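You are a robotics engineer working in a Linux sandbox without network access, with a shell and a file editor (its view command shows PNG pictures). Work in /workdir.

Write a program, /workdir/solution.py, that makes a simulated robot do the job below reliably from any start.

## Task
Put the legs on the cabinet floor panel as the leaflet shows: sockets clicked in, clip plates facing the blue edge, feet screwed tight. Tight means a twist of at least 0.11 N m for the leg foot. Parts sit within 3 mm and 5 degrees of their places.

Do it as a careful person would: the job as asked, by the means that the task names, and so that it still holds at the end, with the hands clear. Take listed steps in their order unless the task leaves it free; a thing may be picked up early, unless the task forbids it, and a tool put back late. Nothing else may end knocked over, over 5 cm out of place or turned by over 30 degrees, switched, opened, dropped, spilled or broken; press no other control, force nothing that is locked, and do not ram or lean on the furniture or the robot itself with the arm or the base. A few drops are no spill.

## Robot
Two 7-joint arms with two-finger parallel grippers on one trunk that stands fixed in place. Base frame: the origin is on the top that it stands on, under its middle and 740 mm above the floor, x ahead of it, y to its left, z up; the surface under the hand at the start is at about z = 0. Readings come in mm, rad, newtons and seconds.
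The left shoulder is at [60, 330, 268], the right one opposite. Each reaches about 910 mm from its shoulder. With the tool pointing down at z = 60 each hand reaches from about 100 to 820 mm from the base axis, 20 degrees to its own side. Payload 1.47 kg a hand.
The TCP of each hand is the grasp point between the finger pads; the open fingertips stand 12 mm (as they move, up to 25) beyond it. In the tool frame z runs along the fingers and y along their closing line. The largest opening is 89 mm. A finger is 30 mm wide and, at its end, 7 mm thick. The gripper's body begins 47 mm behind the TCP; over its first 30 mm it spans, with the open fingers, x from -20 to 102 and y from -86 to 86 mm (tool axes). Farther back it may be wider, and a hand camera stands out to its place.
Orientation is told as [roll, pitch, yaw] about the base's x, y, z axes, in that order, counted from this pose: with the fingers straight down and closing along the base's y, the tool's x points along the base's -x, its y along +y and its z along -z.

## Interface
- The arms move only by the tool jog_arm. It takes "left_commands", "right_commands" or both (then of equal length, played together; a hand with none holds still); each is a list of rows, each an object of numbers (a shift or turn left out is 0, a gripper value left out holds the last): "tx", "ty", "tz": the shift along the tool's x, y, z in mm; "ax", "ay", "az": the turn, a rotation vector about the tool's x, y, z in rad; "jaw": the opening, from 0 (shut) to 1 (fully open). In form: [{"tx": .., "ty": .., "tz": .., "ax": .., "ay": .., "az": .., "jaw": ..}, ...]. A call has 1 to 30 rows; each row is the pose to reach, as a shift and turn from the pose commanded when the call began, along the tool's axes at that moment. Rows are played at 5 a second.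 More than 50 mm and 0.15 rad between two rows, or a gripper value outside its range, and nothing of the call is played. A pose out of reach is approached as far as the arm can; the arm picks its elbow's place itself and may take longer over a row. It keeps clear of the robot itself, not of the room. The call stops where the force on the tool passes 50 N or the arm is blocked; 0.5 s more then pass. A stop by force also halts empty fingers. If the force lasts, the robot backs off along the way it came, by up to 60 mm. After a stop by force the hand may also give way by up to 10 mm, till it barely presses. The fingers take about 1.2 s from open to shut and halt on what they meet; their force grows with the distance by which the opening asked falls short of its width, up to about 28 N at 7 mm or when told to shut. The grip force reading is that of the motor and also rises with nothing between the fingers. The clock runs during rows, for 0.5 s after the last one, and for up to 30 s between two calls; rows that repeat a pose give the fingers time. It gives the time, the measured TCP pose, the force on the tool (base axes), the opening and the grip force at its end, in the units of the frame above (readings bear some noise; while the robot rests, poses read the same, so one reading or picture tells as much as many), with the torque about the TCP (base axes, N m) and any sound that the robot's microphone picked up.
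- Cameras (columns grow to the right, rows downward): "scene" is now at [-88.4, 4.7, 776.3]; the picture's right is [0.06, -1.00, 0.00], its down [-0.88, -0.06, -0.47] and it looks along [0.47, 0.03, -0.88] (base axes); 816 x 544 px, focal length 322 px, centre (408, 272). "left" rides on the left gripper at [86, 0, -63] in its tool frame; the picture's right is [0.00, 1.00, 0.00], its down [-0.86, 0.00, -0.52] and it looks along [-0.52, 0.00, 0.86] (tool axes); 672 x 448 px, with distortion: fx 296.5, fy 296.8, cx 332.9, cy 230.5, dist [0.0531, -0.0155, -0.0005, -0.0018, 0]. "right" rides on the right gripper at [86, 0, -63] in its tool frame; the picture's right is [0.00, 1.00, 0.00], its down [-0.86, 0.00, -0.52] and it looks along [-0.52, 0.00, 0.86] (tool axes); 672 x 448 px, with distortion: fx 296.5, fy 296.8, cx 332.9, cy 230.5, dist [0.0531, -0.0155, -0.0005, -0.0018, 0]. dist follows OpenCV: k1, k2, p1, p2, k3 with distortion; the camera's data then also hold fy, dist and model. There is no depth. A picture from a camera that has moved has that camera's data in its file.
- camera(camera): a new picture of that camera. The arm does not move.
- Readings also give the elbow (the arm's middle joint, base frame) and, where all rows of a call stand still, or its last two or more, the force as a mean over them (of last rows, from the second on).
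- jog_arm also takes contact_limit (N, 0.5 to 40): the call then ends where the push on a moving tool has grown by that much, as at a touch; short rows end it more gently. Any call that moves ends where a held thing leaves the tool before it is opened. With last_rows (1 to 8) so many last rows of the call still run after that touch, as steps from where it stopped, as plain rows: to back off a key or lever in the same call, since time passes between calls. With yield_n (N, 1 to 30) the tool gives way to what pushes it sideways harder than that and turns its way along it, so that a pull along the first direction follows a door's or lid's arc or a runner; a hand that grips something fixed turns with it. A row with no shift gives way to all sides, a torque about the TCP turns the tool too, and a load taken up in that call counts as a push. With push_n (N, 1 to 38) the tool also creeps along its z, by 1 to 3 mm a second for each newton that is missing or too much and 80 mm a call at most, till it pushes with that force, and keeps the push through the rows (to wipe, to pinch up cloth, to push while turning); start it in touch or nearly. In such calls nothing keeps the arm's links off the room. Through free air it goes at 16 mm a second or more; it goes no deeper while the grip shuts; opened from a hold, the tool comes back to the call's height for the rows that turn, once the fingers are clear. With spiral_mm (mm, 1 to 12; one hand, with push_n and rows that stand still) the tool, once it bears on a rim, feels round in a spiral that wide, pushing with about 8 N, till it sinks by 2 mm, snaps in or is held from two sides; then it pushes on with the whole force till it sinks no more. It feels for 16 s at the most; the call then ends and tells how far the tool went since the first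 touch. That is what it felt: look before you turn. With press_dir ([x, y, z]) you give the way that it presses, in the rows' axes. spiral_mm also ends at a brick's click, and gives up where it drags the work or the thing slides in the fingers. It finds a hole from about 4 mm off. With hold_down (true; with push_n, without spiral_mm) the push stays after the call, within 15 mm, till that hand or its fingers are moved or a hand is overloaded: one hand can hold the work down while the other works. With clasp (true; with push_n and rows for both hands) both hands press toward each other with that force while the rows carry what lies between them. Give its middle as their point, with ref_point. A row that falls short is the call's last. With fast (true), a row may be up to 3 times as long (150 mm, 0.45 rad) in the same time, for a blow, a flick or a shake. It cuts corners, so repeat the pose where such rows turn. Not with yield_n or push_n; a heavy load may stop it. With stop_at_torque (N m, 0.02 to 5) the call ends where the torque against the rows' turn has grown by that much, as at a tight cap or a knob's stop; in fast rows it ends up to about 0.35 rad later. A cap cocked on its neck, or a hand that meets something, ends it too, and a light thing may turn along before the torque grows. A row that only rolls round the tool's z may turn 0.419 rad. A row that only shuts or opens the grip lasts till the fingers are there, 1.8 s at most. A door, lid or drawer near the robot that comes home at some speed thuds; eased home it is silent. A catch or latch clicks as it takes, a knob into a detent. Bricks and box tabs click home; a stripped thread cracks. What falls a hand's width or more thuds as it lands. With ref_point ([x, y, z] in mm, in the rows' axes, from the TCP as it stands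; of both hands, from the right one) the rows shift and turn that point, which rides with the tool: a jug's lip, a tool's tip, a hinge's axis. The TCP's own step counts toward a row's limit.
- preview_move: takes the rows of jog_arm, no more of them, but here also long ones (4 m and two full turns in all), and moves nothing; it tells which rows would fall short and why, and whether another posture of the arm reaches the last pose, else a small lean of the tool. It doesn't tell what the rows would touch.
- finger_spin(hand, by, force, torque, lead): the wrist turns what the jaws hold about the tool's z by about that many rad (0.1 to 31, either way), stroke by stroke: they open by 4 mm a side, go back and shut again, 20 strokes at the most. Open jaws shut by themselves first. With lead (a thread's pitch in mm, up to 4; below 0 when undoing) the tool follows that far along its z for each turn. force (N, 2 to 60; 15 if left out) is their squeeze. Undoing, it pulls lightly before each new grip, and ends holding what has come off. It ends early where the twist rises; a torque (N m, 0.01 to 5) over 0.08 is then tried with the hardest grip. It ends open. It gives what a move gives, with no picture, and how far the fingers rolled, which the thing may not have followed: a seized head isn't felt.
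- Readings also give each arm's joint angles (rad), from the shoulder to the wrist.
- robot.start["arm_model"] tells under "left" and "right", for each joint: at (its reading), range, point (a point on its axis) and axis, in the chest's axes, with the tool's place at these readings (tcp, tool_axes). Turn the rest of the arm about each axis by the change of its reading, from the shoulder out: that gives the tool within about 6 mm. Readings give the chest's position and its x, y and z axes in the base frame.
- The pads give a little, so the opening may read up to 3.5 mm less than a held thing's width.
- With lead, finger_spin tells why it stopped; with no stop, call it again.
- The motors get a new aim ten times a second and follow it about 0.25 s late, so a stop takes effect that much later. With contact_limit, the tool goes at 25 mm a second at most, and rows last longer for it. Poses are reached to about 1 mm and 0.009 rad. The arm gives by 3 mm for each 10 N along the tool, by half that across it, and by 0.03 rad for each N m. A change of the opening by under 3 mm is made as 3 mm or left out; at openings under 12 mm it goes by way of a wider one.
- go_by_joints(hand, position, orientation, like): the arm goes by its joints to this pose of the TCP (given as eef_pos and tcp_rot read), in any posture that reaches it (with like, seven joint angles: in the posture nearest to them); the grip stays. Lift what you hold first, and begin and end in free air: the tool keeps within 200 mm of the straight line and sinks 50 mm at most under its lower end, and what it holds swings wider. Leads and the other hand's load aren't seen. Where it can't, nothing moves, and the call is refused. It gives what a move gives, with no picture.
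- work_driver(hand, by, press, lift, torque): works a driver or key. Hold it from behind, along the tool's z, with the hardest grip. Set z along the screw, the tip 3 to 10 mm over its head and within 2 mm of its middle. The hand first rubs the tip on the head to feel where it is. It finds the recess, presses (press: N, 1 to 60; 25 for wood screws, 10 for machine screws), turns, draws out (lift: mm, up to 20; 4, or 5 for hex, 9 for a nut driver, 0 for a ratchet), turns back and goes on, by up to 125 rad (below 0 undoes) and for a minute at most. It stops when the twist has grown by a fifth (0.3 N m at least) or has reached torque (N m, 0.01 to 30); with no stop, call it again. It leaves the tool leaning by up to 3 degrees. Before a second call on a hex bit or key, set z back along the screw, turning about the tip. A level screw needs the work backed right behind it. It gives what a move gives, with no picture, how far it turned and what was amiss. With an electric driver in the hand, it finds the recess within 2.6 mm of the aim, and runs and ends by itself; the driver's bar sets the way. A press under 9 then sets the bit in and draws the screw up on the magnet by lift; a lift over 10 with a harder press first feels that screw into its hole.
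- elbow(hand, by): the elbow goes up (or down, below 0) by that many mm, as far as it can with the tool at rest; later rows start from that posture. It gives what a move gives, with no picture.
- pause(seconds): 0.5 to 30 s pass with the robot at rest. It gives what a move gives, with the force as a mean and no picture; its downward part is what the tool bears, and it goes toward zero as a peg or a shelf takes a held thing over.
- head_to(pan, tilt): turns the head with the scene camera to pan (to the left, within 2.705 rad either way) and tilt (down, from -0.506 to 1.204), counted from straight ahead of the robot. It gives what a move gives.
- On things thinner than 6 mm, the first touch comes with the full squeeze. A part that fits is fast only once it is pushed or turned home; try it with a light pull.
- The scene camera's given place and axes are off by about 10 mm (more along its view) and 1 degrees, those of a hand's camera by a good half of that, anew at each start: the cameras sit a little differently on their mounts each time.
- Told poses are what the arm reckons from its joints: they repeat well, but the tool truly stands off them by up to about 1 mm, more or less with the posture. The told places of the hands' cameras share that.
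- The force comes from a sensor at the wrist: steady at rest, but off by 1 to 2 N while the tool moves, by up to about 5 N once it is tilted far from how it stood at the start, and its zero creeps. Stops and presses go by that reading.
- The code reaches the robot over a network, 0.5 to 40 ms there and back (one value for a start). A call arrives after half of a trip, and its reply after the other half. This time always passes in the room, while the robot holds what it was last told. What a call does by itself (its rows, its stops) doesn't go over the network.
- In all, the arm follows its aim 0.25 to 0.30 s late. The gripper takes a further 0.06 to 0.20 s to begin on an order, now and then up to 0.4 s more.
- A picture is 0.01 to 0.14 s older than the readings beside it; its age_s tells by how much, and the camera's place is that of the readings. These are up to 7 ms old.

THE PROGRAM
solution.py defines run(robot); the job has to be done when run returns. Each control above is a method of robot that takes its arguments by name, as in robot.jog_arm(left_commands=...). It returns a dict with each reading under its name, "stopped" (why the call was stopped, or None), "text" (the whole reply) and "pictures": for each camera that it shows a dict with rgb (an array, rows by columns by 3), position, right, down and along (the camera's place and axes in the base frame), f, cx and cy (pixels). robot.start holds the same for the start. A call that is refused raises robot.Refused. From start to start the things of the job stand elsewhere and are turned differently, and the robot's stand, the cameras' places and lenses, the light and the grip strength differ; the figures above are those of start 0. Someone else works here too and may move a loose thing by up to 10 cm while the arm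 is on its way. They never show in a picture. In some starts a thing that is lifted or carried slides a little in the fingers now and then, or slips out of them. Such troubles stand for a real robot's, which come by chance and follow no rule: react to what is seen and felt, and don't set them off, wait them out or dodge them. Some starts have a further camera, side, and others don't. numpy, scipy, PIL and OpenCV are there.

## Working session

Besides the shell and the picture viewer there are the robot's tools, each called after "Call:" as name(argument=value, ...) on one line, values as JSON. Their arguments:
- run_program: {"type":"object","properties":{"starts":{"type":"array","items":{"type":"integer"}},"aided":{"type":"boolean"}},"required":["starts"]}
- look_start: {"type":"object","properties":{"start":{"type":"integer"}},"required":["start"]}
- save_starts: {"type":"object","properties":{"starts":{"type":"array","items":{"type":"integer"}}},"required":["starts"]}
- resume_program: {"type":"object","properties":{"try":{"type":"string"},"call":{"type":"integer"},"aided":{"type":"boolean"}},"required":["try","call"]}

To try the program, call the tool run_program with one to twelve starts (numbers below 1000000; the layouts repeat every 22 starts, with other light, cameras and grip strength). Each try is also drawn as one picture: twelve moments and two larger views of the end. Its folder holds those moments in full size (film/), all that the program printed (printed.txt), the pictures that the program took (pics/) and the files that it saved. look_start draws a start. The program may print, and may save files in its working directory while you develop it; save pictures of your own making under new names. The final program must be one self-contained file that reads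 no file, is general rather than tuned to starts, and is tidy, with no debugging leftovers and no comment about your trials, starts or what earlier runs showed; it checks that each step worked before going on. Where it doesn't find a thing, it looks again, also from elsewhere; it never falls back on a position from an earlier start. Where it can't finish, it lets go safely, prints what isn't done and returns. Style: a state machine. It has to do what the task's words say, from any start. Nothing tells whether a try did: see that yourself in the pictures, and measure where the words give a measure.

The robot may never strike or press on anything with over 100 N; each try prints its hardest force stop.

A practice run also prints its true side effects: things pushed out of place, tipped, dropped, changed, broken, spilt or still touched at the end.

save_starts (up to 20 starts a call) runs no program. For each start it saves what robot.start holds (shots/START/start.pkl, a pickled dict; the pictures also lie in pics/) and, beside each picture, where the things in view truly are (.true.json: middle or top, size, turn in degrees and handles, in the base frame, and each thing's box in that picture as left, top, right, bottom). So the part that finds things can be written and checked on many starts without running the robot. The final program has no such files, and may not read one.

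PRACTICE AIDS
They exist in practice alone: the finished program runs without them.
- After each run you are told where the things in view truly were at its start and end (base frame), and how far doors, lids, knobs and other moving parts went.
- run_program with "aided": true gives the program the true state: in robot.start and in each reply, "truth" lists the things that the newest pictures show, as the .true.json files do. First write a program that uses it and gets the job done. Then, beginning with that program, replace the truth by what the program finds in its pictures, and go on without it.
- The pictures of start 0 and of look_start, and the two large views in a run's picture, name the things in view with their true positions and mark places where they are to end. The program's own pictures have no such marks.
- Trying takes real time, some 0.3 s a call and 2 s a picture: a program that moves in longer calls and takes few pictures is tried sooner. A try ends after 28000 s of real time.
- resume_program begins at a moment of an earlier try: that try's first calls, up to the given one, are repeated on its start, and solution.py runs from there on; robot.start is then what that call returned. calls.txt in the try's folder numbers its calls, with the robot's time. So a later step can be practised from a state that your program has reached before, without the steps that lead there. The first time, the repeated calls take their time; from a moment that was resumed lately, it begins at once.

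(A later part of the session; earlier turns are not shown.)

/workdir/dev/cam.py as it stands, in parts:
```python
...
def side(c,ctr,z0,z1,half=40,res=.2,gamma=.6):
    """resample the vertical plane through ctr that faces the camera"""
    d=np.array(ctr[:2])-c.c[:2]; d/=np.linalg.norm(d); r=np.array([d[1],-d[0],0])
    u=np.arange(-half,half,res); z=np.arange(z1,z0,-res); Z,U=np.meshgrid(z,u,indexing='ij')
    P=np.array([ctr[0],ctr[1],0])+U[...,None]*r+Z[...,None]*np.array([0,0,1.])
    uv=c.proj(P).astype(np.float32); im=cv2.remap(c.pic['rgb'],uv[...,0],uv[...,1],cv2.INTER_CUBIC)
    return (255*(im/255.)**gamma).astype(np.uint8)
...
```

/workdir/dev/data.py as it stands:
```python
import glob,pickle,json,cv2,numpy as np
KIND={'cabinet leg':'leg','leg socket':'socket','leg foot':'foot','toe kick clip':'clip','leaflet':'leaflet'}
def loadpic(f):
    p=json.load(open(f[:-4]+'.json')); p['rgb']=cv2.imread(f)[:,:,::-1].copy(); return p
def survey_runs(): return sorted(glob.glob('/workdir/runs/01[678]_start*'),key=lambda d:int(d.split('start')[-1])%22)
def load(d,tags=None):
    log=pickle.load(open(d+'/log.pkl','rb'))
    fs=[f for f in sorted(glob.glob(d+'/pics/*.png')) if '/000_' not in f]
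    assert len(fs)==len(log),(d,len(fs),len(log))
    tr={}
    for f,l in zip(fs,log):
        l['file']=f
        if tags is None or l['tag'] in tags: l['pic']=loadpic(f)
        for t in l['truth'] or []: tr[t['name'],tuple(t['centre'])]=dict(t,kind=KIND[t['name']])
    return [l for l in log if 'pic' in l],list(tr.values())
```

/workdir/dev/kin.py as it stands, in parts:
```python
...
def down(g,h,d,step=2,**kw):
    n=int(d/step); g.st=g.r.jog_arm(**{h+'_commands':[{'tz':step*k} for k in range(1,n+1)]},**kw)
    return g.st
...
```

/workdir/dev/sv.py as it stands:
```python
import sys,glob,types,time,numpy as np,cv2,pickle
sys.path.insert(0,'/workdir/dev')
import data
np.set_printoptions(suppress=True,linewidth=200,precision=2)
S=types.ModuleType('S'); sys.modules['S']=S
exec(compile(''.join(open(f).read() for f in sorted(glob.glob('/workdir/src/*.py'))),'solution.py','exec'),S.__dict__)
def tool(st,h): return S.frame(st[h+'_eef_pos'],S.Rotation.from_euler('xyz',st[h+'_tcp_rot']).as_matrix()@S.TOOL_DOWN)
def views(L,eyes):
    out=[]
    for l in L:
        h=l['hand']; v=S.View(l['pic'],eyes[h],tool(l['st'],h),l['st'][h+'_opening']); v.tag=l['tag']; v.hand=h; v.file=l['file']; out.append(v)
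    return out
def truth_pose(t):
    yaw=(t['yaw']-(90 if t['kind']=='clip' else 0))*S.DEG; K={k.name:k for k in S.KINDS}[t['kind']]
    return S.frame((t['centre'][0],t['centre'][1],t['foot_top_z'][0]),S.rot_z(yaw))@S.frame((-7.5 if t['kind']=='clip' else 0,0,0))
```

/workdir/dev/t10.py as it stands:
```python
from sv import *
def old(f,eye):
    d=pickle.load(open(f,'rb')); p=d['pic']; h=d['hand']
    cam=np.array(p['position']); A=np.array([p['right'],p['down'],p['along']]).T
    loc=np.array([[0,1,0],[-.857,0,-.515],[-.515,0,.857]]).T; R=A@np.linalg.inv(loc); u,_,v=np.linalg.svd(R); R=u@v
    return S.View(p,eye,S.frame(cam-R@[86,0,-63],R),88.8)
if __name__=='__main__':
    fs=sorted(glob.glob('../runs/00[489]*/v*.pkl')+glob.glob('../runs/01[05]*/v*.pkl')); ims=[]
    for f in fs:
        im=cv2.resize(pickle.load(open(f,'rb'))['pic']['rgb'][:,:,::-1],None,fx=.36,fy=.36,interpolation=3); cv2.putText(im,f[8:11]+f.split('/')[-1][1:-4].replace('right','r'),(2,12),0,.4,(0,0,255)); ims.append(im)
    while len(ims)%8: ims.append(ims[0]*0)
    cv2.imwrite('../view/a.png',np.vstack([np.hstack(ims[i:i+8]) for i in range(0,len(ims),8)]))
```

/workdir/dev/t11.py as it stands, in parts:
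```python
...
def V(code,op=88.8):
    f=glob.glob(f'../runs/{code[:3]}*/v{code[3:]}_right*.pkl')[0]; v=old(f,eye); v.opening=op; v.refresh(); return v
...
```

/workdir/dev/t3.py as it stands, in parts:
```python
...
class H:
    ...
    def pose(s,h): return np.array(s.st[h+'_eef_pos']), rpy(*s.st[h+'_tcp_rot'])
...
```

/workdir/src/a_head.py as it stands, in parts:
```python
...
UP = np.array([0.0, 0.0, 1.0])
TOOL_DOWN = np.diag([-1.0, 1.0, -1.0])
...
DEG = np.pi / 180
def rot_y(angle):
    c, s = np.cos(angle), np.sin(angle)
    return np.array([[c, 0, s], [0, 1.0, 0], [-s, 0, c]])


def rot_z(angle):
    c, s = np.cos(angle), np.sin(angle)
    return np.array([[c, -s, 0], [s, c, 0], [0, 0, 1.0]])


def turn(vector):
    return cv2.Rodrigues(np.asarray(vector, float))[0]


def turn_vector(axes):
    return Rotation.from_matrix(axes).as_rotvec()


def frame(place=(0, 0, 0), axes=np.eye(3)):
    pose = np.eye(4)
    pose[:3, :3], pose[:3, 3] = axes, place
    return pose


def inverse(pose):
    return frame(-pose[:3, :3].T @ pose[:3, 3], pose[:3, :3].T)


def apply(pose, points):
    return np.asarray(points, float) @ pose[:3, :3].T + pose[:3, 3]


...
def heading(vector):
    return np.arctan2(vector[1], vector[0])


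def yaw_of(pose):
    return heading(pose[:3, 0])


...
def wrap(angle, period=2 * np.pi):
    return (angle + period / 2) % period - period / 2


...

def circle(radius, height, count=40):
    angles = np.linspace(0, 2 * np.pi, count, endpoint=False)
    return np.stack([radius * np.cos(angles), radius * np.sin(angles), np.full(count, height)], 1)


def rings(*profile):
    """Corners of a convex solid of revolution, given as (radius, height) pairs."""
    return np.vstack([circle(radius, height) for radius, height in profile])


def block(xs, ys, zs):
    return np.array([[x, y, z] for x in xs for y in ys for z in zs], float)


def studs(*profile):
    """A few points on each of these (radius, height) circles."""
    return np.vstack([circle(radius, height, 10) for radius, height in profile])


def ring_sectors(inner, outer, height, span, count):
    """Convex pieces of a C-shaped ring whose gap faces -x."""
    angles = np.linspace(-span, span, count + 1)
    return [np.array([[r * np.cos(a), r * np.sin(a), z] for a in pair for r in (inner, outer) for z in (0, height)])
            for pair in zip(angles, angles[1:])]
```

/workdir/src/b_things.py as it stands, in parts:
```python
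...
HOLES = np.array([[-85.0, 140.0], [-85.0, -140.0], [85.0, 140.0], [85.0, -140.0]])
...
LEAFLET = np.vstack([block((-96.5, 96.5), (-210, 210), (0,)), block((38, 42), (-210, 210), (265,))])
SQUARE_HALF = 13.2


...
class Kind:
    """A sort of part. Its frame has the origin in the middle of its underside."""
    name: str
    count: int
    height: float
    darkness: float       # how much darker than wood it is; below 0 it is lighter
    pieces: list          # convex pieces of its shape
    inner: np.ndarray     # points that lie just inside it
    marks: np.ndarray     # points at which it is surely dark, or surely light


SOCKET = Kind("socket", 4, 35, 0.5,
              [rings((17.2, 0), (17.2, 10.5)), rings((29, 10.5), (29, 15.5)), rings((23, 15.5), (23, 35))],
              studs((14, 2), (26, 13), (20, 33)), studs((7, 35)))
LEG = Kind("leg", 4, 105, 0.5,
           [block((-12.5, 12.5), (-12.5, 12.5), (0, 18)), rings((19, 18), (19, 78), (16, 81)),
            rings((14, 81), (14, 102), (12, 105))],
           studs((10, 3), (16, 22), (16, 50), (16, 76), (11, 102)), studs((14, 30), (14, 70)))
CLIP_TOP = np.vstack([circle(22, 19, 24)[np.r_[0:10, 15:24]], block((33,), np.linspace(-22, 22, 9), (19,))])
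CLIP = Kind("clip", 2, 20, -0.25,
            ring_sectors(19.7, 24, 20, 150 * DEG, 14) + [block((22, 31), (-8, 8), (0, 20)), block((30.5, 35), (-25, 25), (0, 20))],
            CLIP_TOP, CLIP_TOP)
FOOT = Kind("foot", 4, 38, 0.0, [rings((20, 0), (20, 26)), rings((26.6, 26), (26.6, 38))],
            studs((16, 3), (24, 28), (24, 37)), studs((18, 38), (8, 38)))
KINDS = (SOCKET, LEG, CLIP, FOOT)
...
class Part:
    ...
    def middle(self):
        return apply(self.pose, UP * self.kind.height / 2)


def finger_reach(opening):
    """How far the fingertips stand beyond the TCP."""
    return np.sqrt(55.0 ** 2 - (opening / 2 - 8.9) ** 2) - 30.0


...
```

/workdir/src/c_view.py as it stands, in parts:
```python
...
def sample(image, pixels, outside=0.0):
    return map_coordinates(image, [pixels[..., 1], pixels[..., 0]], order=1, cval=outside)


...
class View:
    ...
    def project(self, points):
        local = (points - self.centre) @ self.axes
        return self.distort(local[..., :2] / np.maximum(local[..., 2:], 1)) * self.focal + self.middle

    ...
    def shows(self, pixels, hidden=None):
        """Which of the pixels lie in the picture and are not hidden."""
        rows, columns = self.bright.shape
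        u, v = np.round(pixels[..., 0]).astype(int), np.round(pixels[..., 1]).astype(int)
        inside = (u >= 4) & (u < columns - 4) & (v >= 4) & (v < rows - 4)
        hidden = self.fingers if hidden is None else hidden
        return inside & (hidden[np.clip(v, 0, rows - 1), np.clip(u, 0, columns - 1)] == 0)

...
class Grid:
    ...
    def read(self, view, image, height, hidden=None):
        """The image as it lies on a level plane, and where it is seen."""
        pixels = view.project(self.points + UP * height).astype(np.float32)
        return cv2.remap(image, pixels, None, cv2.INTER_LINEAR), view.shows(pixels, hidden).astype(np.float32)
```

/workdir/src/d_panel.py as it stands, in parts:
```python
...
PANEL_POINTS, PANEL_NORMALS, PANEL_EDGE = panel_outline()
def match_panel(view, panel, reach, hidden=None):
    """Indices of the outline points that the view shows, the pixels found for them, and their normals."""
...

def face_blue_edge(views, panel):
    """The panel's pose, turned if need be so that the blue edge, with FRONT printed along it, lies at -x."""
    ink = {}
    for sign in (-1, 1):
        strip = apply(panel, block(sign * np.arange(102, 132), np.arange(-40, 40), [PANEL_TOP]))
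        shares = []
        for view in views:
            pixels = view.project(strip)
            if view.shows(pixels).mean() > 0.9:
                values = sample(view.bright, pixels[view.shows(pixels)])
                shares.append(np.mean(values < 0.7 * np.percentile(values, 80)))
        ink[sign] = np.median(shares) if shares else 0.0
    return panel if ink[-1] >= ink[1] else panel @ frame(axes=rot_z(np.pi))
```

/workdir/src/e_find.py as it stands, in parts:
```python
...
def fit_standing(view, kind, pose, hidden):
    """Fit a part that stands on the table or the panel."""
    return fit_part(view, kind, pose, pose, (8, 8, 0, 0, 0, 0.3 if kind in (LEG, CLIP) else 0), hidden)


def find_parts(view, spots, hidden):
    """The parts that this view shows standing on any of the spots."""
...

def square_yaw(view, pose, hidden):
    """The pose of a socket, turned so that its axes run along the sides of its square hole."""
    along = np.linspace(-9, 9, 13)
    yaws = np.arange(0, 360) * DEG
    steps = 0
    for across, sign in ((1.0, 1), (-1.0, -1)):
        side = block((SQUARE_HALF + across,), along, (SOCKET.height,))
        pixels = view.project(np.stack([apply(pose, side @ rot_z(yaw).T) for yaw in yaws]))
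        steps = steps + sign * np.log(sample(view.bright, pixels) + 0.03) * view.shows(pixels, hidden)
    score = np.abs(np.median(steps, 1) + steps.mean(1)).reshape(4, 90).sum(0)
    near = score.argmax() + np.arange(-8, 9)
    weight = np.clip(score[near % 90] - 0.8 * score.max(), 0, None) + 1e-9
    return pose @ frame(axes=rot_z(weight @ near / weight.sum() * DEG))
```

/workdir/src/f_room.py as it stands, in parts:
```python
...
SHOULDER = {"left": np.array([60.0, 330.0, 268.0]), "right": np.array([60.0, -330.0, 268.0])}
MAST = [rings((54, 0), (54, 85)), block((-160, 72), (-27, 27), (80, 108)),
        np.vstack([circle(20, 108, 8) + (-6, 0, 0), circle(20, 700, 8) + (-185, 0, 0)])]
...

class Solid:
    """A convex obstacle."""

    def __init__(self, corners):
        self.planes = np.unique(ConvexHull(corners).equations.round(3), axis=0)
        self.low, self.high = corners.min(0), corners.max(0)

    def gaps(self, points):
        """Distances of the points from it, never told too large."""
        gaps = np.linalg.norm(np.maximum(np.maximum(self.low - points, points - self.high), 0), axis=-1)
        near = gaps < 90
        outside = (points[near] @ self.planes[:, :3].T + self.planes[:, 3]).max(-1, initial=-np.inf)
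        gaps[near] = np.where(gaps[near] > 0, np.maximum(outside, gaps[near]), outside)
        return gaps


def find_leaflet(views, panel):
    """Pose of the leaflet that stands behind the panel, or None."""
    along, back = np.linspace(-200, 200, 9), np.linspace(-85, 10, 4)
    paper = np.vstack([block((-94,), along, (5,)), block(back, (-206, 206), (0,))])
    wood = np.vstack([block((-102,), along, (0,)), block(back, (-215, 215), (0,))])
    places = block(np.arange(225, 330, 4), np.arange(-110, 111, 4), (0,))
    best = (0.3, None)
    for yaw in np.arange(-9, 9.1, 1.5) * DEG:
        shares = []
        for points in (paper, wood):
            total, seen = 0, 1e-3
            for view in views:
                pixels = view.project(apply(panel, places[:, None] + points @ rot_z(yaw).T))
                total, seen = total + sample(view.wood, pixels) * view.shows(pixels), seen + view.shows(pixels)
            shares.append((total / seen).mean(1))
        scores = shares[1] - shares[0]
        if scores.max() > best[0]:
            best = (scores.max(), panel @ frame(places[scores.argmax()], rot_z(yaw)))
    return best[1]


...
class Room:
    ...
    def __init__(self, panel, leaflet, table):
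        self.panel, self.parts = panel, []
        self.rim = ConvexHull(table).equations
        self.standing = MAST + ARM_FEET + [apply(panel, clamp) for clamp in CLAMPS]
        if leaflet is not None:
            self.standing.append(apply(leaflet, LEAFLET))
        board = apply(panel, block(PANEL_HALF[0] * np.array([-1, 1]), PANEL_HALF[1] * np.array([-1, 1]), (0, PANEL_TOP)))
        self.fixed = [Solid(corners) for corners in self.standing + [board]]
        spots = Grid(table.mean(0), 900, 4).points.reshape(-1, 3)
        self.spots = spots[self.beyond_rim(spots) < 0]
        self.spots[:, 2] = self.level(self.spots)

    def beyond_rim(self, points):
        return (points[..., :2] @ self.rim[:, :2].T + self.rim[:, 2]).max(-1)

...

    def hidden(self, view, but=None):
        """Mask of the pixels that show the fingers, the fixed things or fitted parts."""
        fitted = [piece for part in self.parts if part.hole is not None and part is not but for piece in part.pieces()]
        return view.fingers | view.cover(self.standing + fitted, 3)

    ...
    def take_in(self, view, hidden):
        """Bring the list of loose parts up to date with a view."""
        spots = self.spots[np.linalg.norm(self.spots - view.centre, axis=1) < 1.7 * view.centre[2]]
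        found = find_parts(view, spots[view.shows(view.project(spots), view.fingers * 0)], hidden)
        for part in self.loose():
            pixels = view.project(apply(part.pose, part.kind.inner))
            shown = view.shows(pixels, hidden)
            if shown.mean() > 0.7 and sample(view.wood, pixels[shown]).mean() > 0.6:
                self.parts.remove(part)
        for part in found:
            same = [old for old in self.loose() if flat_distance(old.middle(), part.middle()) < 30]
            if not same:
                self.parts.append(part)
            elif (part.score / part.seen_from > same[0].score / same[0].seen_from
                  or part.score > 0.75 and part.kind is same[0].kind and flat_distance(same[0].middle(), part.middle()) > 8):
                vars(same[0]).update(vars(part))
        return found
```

```bash
cd /workdir; python3 - <<'E'
s=open('src/b_things.py').read()
s=s.replace("rings((29, 10.5), (29, 15.5)), rings((23, 15.5), (23, 35))","rings((28.9, 10.5), (28.9, 15.5)), rings((22.9, 15.5), (22.9, 35))")
s=s.replace("rings((19, 18), (19, 78), (16, 81))","rings((18.8, 18), (18.8, 78), (16, 81))")
s=s.replace("rings((26.6, 26), (26.6, 38))","rings((27, 26), (27, 37), (26.5, 38))").replace("ring_sectors(19.7, 24,","ring_sectors(19.9, 24.1,")
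open('src/b_things.py','w').write(s)
E
cd dev; cat > t13.py <<'E'
from t11 import *
for code,g in(('008001',(549,-232,0)),('008002',(549,-232,0)),('008012',(275,-70,8.5)),('009007',(275,-70,8.5)),('015003',None)):
    v=V(code)
    if g is None:
        g=min([(360+a,70+b,8.5) for a,b,in S.HOLES],key=lambda g:np.linalg.norm(v.project(np.array(g)+[0,0,30])-[320,150]))
    if code in('008012','009007'): g=(*v.tool[:2,3],8.5)
    p=S.fit_standing(v,S.SOCKET,S.frame(g),v.fingers); o=[]
    for h in (12.5,13,13.5,14,14.5,15):
        S.SQUARE_HALF=h; q=S.square_yaw(v,p.pose,v.fingers); o.append(round(S.yaw_of(q)/S.DEG,1))
    # side distances
    ds=[]
    for k in range(4):
        Q=q@S.frame(axes=S.rot_z(k*S.QUARTER)); xs=np.arange(10,18,.1); pr=S.sample(np.log(v.bright+.03),v.project(S.apply(Q,S.block(xs,np.linspace(-8,8,9),[35])))).reshape(-1,9).mean(1)
        ds.append(round(float(xs[np.argmax(np.gradient(pr))]),1))
    print(code,p.pose[:3,3],round(p.score,2),np.array(o),ds)
E
python3 t13.py; python3 t7.py | grep -v "^[0-9]* leaf \[ *-\?[0-5]\. *-\?[0-5]\.\] -\?[01] table .* n 14$"
```

```text
008001 [ 548.   -232.19    0.  ] 0.69 [60.8 61.  61.7 65.8 73.  77.1] [10.6, 12.2, 14.5, 11.1]
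008002 [ 548.29 -231.59    0.  ] 0.67 [59.6 60.5 60.8 66.3 72.3 76.5] [10.5, 11.7, 15.0, 12.3]
008012 [274.83 -70.4    8.5 ] 1.0 [ 0.7  0.6  0.5 86.2 80.1 74.9] [10.2, 11.4, 15.2, 12.1]
009007 [274.49 -70.52   8.5 ] 1.0 [ 0.6  0.6  0.3 85.6 79.3 74.4] [12.4, 11.4, 14.7, 11.9]
015003 [275.29 -71.01   8.5 ] 1.0 [77.5 77.7 80.3 86.7 63.   7.3] [15.1, 15.8, 14.0, 14.6]
0 leaf [4. 0.] 0 table [ 792. 1200.] 0.6s 3.8s n 15
    false [('040_right.png', 'leg', [618.0, -541.0], 0.72)]
2 leaf [1. 2.] 1 table [1200.  798.] 0.6s 3.4s n 15
    false [('/007_left.png', 'leg', [692.0, 573.0], 0.52)]
3 leaf [ 3. -0.] 0 table [ 792. 1194.] 0.6s 3.5s n 15
    false [('040_right.png', 'leg', [618.0, -541.0], 0.68)]
4 leaf [ 0. -1.] 0 table [ 798. 1212.] 0.6s 3.7s n 13
    MISSED socket [119.0, -8.0, 18.0]
6 leaf [-1.  0.] 0 table [ 792. 1218.] 0.6s 4.0s n 15
    false [('036_right.png', 'leg', [677.0, -644.0], 0.66)]
7 leaf [2. 0.] 0 table [ 798. 1194.] 0.6s 3.3s n 15
    false [('040_right.png', 'leg', [617.0, -541.0], 0.74)]
    false [('/010_left.png', 'clip', [176.0, 106.0], 0.56)]
9 leaf [ 2. -2.] 0 table [ 792. 1200.] 0.6s 3.4s n 15
    false [('/007_left.png', 'leg', [693.0, 572.0], 0.5)]
10 leaf [ 1. -2.] 0 table [ 792. 1194.] 0.6s 3.3s n 15
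    false [('039_right.png', 'leg', [618.0, -541.0], 0.65)]
    false [('/012_left.png', 'leg', [121.0, 70.0], 0.5)]
17 leaf [ 5. -2.] 0 table [ 798. 1194.] 0.6s 3.5s n 15
    false [('040_right.png', 'leg', [617.0, -542.0], 0.7)]
    false [('/012_left.png', 'clip', [259.0, 463.0], 0.53)]
20 leaf [ 3. -3.] -1 table [ 792. 1212.] 0.6s 3.8s n 16
    false [('/007_left.png', 'leg', [742.0, 556.0], 0.5), ('035_right.png', 'leg', [676.0, -645.0], 0.66)]
21 leaf [4. 2.] -1 table [ 798. 1200.] 0.6s 3.7s n 15
    false [('040_right.png', 'leg', [616.0, -541.0], 0.74)]
```

```bash
cd /workdir; python3 - <<'E'
s=open('src/e_find.py').read()
i=s.index("def square_yaw")
s=s[:i]+'''def square_yaw(view, pose, hidden):
    """The pose of a socket, turned so that its axes run along the sides of its square hole."""
    patch = block(np.arange(9, 17.1, 0.5), np.linspace(-9, 9, 13), (SOCKET.height,))
    pixels = view.project(np.stack([apply(pose, patch @ rot_z(yaw).T) for yaw in np.arange(360) * DEG]))
    shade = np.log(sample(view.bright, pixels) + 0.05).reshape(360, -1, 13)
    shown = view.shows(pixels, hidden).reshape(360, -1, 13)
    steps = (np.diff(shade, axis=1) * shown[:, 1:] * shown[:, :-1]).mean(2)
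    score = (steps ** 2).sum(1).reshape(4, 90).sum(0)
    near = score.argmax() + np.arange(-10, 11)
    weight = np.clip(score[near % 90] - 0.85 * score.max(), 0, None) + 1e-9
    return pose @ frame(axes=rot_z(weight @ near / weight.sum() * DEG))


'''
open('src/e_find.py','w').write(s)
s=open('src/b_things.py').read()
s=s.replace("SQUARE_HALF = 13.2\n","")
open('src/b_things.py','w').write(s)
E
cd dev; sed -i 's/for h in (12.5,13,13.5,14,14.5,15)/for h in (13,)/' t13.py; python3 t13.py; python3 t12.py | tail -1; cat ../runs/01[0-4]*/printed.txt | grep -i -E "heard|snap|spin|stop [A-Za-z]" | grep -v "stop None\|stop False" | cut -c1-330 | awk '!s[substr($0,length($0)-40)]++' | head -20
```

```text
008001 [ 548.   -232.19    0.  ] 0.69 [60.5] [13.1, 12.9, 12.9, 12.9]
008002 [ 548.29 -231.59    0.  ] 0.67 [60.3] [10.1, 13.2, 13.4, 12.9]
008012 [274.83 -70.4    8.5 ] 1.0 [0.8] [13.0, 10.0, 13.0, 13.2]
009007 [274.49 -70.52   8.5 ] 1.0 [-0.1] [12.6, 13.4, 12.9, 12.7]
015003 [275.29 -71.01   8.5 ] 1.0 [77.4] [13.2, 12.5, 12.5, 12.9]
square yaw err pct [0.32 0.9  1.19 1.27] -0.04113526375447582
rows{'contact_limit': 4} t 118.5 right [274.8, -69.5, 159.8] [0.003, 0.0, -1.576] F [0.1, 0.1, 0.8] T [-0.04, 0.04, 0.0] op 52.8 27.4 q [0.853, -0.361, 0.03, 2.609, 0.009, 0.89, -0.689] stop stopped in row 13 (right hand): the force on the tool changed by as much as was asked; the commanded pose now lies on the row's line, as fa
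spin t 202.6 right [275.8, -69.2, 152.1] [0.014, 0.0, 2.553] F [0.1, 0.3, 0.0] T [-0.05, 0.02, 0.0] op 65.6 0.0 q [0.276, -0.396, 0.595, 2.595, 0.274, 0.913, 1.248] stop the twist at the wrist rose to the torque asked for
## socket 0 0 t 15.4 [275.4, -69.9, 51.7] [0.002, -0.002, -1.57] F [-0.2, 0.4, 1.0] T [-0.04, 0.0, 0.0] op 46.0 stop stopped in row 11 (right hand): the force on the tool changed by as much as was asked; the commanded pose now lies on the row's line, as far along as the tool got None
   EXTRA {'stopped': None, 'left_mean force': [0.39, -0.12, -0.08], 'right_mean force': [-1.99, -11.77, 25.82], 'heard': 'snap'}
## spin t 261.5 [276.7, -70.2, 174.3] [0.0, -0.002, -2.625] F [0.1, 0.3, 0.1] T [-0.07, 0.01, 0.0] op 0.0 stop the grip shut on nothing None
```

```bash
cd /workdir; python3 - <<'E'
s=open('src/f_room.py').read()
i=s.index("class Solid:"); j=s.index("def find_leaflet")
solid=s[i:j]; s=s[:i]+s[j:]
s=s.replace("self.spots = spots[self.beyond_rim(spots) < 0]","self.spots = spots[self.beyond_rim(spots) < -12]")
s=s.replace('''        found = find_parts(view, spots[view.shows(view.project(spots), view.fingers * 0)], hidden)
''','''        found = find_parts(view, spots[view.shows(view.project(spots), view.fingers * 0)], hidden)
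        found = [part for part in found if self.beyond_rim(part.middle()) < -10]
''')
s=s.replace('''    def hidden(self, view, but=None):''','''    def gaps(self, points, skip=()):
        """Distances of the points from everything but the arms and the parts to skip."""
        beside_table = np.maximum(BESIDE_TABLE - self.beyond_rim(points), points[..., 2] - ROOM_HEIGHT)
        return np.min([points[..., 2], beside_table] + [solid.gaps(points) for solid in self.fixed]
                      + [part.gaps(points) for part in self.parts if part not in skip], 0)

    def hole(self, index):
        return self.panel @ frame((*HOLES[index], 0))

    def fitted(self, kind, hole):
        return next((part for part in self.parts if part.kind is kind and part.hole == hole), None)

    def hidden(self, view, but=None):''')
s=s.replace('''MAST = [''','''BESIDE_TABLE = 30     # the hand stays this close to the table unless it is above ROOM_HEIGHT
ROOM_HEIGHT = 290
MAST = [''')
open('src/f_room.py','w').write(s)
s=open('src/a_head.py').read()
s=s.rstrip()+"\n\n\n"+solid
s=s.replace('''def circle(''','''def line(start, goal, step, angle=0.12):
    """Poses along the straight way to the goal, the start left out."""
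    shift, twist = goal[:3, 3] - start[:3, 3], turn_vector(goal[:3, :3] @ start[:3, :3].T)
    count = int(max(1, np.ceil(np.linalg.norm(shift) / step), np.ceil(np.linalg.norm(twist) / angle)))
    return [frame(start[:3, 3] + shift * k, turn(twist * k) @ start[:3, :3]) for k in np.arange(1, count + 1) / count]


def circle(''',1)
open('src/a_head.py','w').write(s)
s=open('src/b_things.py').read()
s=s.replace('''    marks: np.ndarray     # points at which it is surely dark, or surely light
''','''    marks: np.ndarray     # points at which it is surely dark, or surely light
    width: float          # where it is gripped
    tips: float           # height of the fingertips in the grip
    rim: float            # height of its underside where it meets the rim of its place
    seat: float           # height of its underside in its place

    def __post_init__(self):
        self.solid = Solid(np.vstack(self.pieces))
''')
s=s.replace("studs((14, 2), (26, 13), (20, 33)), studs((7, 35)))","studs((14, 2), (26, 13), (20, 33)), studs((7, 35)), width=46, tips=18.5, rim=19, seat=8.5)")
s=s.replace("studs((14, 30), (14, 70)))","studs((14, 30), (14, 70)),\n           width=38, tips=51, rim=43.5, seat=26)")
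s=s.replace("CLIP_TOP, CLIP_TOP)","CLIP_TOP, CLIP_TOP, width=48, tips=13, rim=106, seat=43.5)")
s=s.replace("studs((18, 38), (8, 38)))","studs((18, 38), (8, 38)), width=53, tips=21, rim=131, seat=106)")
s=s.replace('''        return apply(self.pose, UP * self.kind.height / 2)
''','''        return apply(self.pose, UP * self.kind.height / 2)

    def gaps(self, points):
        return self.kind.solid.gaps(apply(inverse(self.pose), points))
''')
open('src/b_things.py','w').write(s)
s=open('src/d_panel.py').read()
s=s.replace('''def face_blue_edge''','''def refit_panel(view, panel, near, hidden):
    """The panel's pose as this one view shows it, true above all close to the given point."""
    spread, values = np.array([1.5, 1.5, 1.0, 0.003]), np.zeros(4)

    def pose_of(v):
        return frame(near + v[:3], rot_z(v[3])) @ frame(-near) @ panel

    def misses(v, use, found, normals):
        points = apply(pose_of(v), PANEL_POINTS[use])
        weight = 0.4 / np.hypot(1, np.linalg.norm(points - near, axis=1) / 90)
        return np.r_[((view.project(points) - found) * normals).sum(1) * weight, 0.3 * v / spread]

    for reach in (5, 2.5):
        values = least_squares(misses, values, args=match_panel(view, pose_of(values), reach, hidden),
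                               loss="cauchy", f_scale=reach / 10, x_scale=spread, max_nfev=10).x
    return pose_of(values)


def face_blue_edge''')
open('src/d_panel.py','w').write(s)
E
cat > src/g_body.py <<'E'
# -------------------------------------------------------------------------- the arms' geometry

MIRROR = {"left": np.array([-1.0, 1, -1, 1, -1, 1, -1]), "right": np.ones(7)}
OUTWARD = {"left": 1, "right": -1}
JOINT_LOW = np.array([-2.9, -1.2, -2.9, 0.15, -2.9, 0.0, -2.9])
JOINT_HIGH = np.array([2.9, 1.9, 2.9, 3.12, 2.9, 2.9, 2.9])
UPPER_ARM, FOREARM, WRIST = np.array([[52.5, 0, 293], [-77.5, 0, 342.5], [-76, 0, 246.8]])
FLANGE_TURN = np.diag([-1.0, -1.0, 1.0])


def link_axes(hand, joints):
    """Axes of the shoulder, the upper arm, the forearm, the wrist and the tool."""
    q = joints * MIRROR[hand]
    upper = rot_z(q[0]) @ rot_y(q[1]) @ rot_z(q[2])
    fore = upper @ rot_y(q[3])
    wrist = fore @ rot_z(q[4]) @ rot_y(q[5])
    return rot_z(q[0]), upper, fore, wrist, wrist @ rot_z(q[6]) @ FLANGE_TURN


def tool_pose(hand, joints):
    _, upper, fore, wrist, tool = link_axes(hand, joints)
    return frame(SHOULDER[hand] + upper @ UPPER_ARM + fore @ FOREARM + wrist @ WRIST, tool)


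def posture(hand, pose):
    """The joint angles with the least twist of the arm that reach the pose, or None."""
    reach, flange = pose[:3, 3] - SHOULDER[hand], pose[:3, :3] @ FLANGE_TURN
    lengths = np.linalg.norm(UPPER_ARM), np.linalg.norm(FOREARM)
    best = (0.8, None)
    for swing in np.array([0, 4, -4, 8, -8, 14, -14, 20, -20, 28, -28, 36, -36, 46, -46]) * DEG:
        q7 = wrap(np.pi - heading(flange.T @ reach) + swing)
        wrist = flange @ rot_z(-q7)
        span = wrist.T @ reach - WRIST
        bend = (span @ span - lengths[0] ** 2 - lengths[1] ** 2) / (2 * lengths[0] * lengths[1])
        if abs(bend) > 1:
            continue
        q4 = np.arctan2(UPPER_ARM[0], UPPER_ARM[2]) - np.arctan2(FOREARM[0], FOREARM[2]) + np.arccos(bend)
        rise = (rot_y(-q4) @ UPPER_ARM + FOREARM)[2] / np.hypot(span[0], span[2])
        if abs(rise) > 1:
            continue
        for sign in (1, -1):
            q6 = wrap(sign * np.arccos(rise) - np.arctan2(span[0], span[2]))
            q5 = wrap(heading(rot_y(-q4) @ UPPER_ARM + FOREARM) - heading(rot_y(q6) @ span))
            upper = wrist @ rot_y(-q6) @ rot_z(-q5) @ rot_y(-q4)
            lean = 1 if upper[2, 0] < 0 else -1
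            q = np.array([heading(lean * upper[:, 2]), lean * np.arccos(np.clip(upper[2, 2], -1, 1)),
                          np.arctan2(lean * upper[2, 1], -lean * upper[2, 0]), q4, q5, q6, q7])
            if (q > JOINT_LOW).all() and (q < JOINT_HIGH).all() and q[2] ** 2 + q5 ** 2 < best[0]:
                best = (q[2] ** 2 + q5 ** 2, q * MIRROR[hand])
        if best[0] < 1e-3:
            break
    return best[1]


def balls(centres, radius):
    return np.c_[centres, np.full(len(centres), radius)]


def hand_balls(opening):
    """Balls (x, y, z, radius) that fill the gripper, in the tool frame; the bulky parts have some slack."""
    pad, tip = opening / 2, finger_reach(opening)
    sides = np.array([-1, 1])
    elbow = np.array([46 + 0.35 * opening, tip - 73 - 0.08 * opening])
    link = np.linspace((pad + 9, tip - 44), elbow, 4)
    return np.vstack([balls(block((-11.5, -4, 4, 11.5), sides * (pad + 3.5), (tip - 3.5,)), 3.6),
                      balls(block((-9, 0, 9), sides * (pad + 7), tip - np.array([15, 25, 35])), 7.5),
                      *[balls(block((-7, 7), sides * y, (z,)), 12) for y, z in link],
                      balls(block((0,), (-40, -14, 14, 40), (-72,)), 26),
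                      balls(block((0,), (-25, 25), (-105, -130)), 37),
                      balls(block((0,), (0,), (-165, -200, -235)), 46),
                      balls([[94, 0, -80], [66, 0, -104], [-40, 0, -100]], 28)])


def arm_balls(hand, joints):
    """Balls that fill the arm: first the shoulder and the upper arm (7), then the rest."""
    shoulder, upper, fore, wrist, _ = link_axes(hand, joints)
    root = SHOULDER[hand]
    elbow = root + upper @ UPPER_ARM
    end = elbow + fore @ FOREARM
    knee = elbow + fore @ (FOREARM * (1, 0, 0.2))
    across = np.array([[-1.0], [0], [1]]) * 50
    return np.vstack([balls(root + across * shoulder[:, 1], 60), balls(np.linspace(root, elbow, 6)[1:5], 62),
                      balls(elbow + across * fore[:, 1], 55), balls(np.linspace(knee, end, 5)[:4], 52),
                      balls(end + across * wrist[:, 1], 50)])


def placed(pose, spheres):
    return np.c_[apply(pose, spheres[:, :3]), spheres[:, 3]]


def ball_gap(first, second):
    return (np.linalg.norm(first[:, None, :3] - second[:, :3], axis=-1) - first[:, 3:] - second[:, 3]).min()


def tool_axes(camera_heading, lean=0.0):
    """Fingers down with the camera toward this heading; a lean above 0 tips the camera's side down."""
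    return rot_z(camera_heading + np.pi) @ TOOL_DOWN @ rot_y(-lean)


def station(hand, outward, radius, height, lean=0.0):
    """A pose at this heading and distance from the arm's foot, with the camera on the far side."""
    angle = outward * OUTWARD[hand]
    return frame(SHOULDER[hand] * (1, 1, 0) + rot_z(angle) @ (radius, 0, height), tool_axes(angle, lean))


E
python3 - <<'E'
import sys; sys.path.insert(0,'/workdir/dev')
from sv import *
R=S.tool_axes(0,.5); print('x',R[:,0],'z',R[:,2])
p=S.station('left',.3,330,400,-28*S.DEG); print(p); q=S.posture('left',p); print(q,S.tool_pose('left',q)-p)
for lean in (0,20,30,40,-20,-30):
  for yaw in (0,30,60,90,150,170):
    o=[]
    for r in (95,110,130,160,190,210,230,400,700,730,760,800):
        p=S.frame((60+r,-330,42),S.tool_axes(yaw*S.DEG,lean*S.DEG*(1 if yaw<100 else -1))); q=S.posture('right',p)
        o.append('   -   ' if q is None else f'{S.ball_gap(S.placed(p,S.hand_balls(60)),S.arm_balls("right",q)[:7]):4.0f}/{np.hypot(q[2],q[4])*10:2.0f}')
    print(f'{lean:3} {yaw:3}',*o)
E
```

```text
x [ 0.88 -0.   -0.48] z [-0.48  0.   -0.88]
[[  0.84   0.3    0.45 375.26]
 [  0.26  -0.96   0.14 427.52]
 [  0.47   0.    -0.88 400.  ]
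 [  0.     0.     0.     1.  ]]
[-0.3  -0.88 -0.    2.42 -0.    1.11 -0.  ] [[-0.  0. -0.  0.]
 [ 0.  0.  0.  0.]
 [-0.  0. -0. -0.]
 [ 0.  0.  0.  0.]]
  0   0    -       -       -       -       -       -     124/ 0  270/ 0  372/ 0    -       -       -   
  0  30    -       -       -       -       -       -     124/ 0  270/ 0  372/ 0    -       -       -   
  0  60    -       -       -       -       -       -     124/ 0  270/ 0  372/ 0    -       -       -   
  0  90    -       -       -       -       -       -     124/ 0  270/ 0  372/ 0    -       -       -   
  0 150    -       -       -       -       -       -     120/ 0  262/ 0  365/ 0    -       -       -   
  0 170    -       -       -       -       -       -     113/ 2  239/ 3  353/ 2    -       -       -   
 20   0    -       -      85/ 0  108/ 0  133/ 0  150/ 0  168/ 0  314/ 0    -       -       -       -   
 20  30    -       -       -     109/ 2  133/ 2  151/ 2  168/ 2  311/ 2    -       -       -       -   
 20  60    -       -       -     101/ 4  126/ 4  143/ 4  157/ 4  299/ 4    -       -       -       -   
 20  90    -       -       -       -      95/ 9  107/ 5  130/ 5  277/ 6  373/ 3    -       -       -   
 20 150    -       -       -      72/ 2   89/ 2  106/ 2  124/ 2  274/ 2    -       -       -       -   
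 20 170    -       -      50/ 4   68/ 5   80/ 6   88/ 8    -     248/ 6    -       -       -       -   
 30   0   75/ 0   85/ 0  100/ 0  124/ 0  150/ 0  167/ 0  185/ 0  315/ 0    -       -       -       -   
 30  30   73/ 1   84/ 2   99/ 2  123/ 2  148/ 3  153/ 6    -     318/ 2    -       -       -       -   
 30  60    -       -      89/ 3  118/ 4  133/ 5  154/ 5  177/ 5  311/ 5    -       -       -       -   
 30  90    -       -       -       -     106/ 6  115/ 7  145/ 7  284/ 7  375/ 4    -       -       -   
 30 150   38/ 3   46/ 3   58/ 4   79/ 4   94/ 7    -       -     274/ 2    -       -       -       -   
 30 170   35/ 7   41/ 8    -      59/ 8    -       -       -     265/ 6    -       -       -       -   
 40   0   90/ 0  102/ 0  117/ 0  142/ 0  168/ 0  185/ 0  203/ 0  304/ 0    -       -       -       -   
 40  30   88/ 2   99/ 2  114/ 3    -       -     172/ 5  197/ 4  312/ 2    -       -       -       -   
 40  60   76/ 3   89/ 3  106/ 4  122/ 4  143/ 7    -       -     318/ 5    -       -       -       -   
 40  90    -       -      86/ 5   98/ 7  127/ 7  129/ 9    -     279/ 9  373/ 5    -       -       -   
 40 150   42/ 8   52/ 7    -       -       -       -     111/ 8  266/ 2    -       -       -       -   
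 40 170    -       -       -       -       -       -       -     255/ 5    -       -       -       -   
-20   0    -       -       -       -       -       -       -       -     336/ 0  347/ 0  359/ 0  375/ 0
-20  30    -       -       -       -       -       -       -       -     343/ 2  354/ 2  365/ 2    -   
-20  60    -       -       -       -       -       -       -       -     358/ 3  368/ 3  379/ 3    -   
-20  90    -       -       -       -      95/ 9  107/ 5  130/ 5  277/ 6  373/ 3    -       -       -   
-20 150    -       -       -       -       -       -       -       -     343/ 2  354/ 2  365/ 2    -   
-20 170    -       -       -       -       -       -       -       -     337/ 1  348/ 1  360/ 1  376/ 3
-30   0    -       -       -       -       -       -       -       -     314/ 0  326/ 0  338/ 0  354/ 0
-30  30    -       -       -       -       -       -       -       -     326/ 4  337/ 4  349/ 3  365/ 3
-30  60    -       -       -       -       -       -       -       -     352/ 5  362/ 4  373/ 4    -   
-30  90    -       -       -       -     106/ 6  115/ 7  145/ 7  284/ 7  375/ 4    -       -       -   
-30 150    -       -       -       -       -       -       -       -     326/ 4  337/ 4  349/ 3  365/ 3
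-30 170    -       -       -       -       -       -       -       -     315/ 2  327/ 2  339/ 1  356/ 1
```

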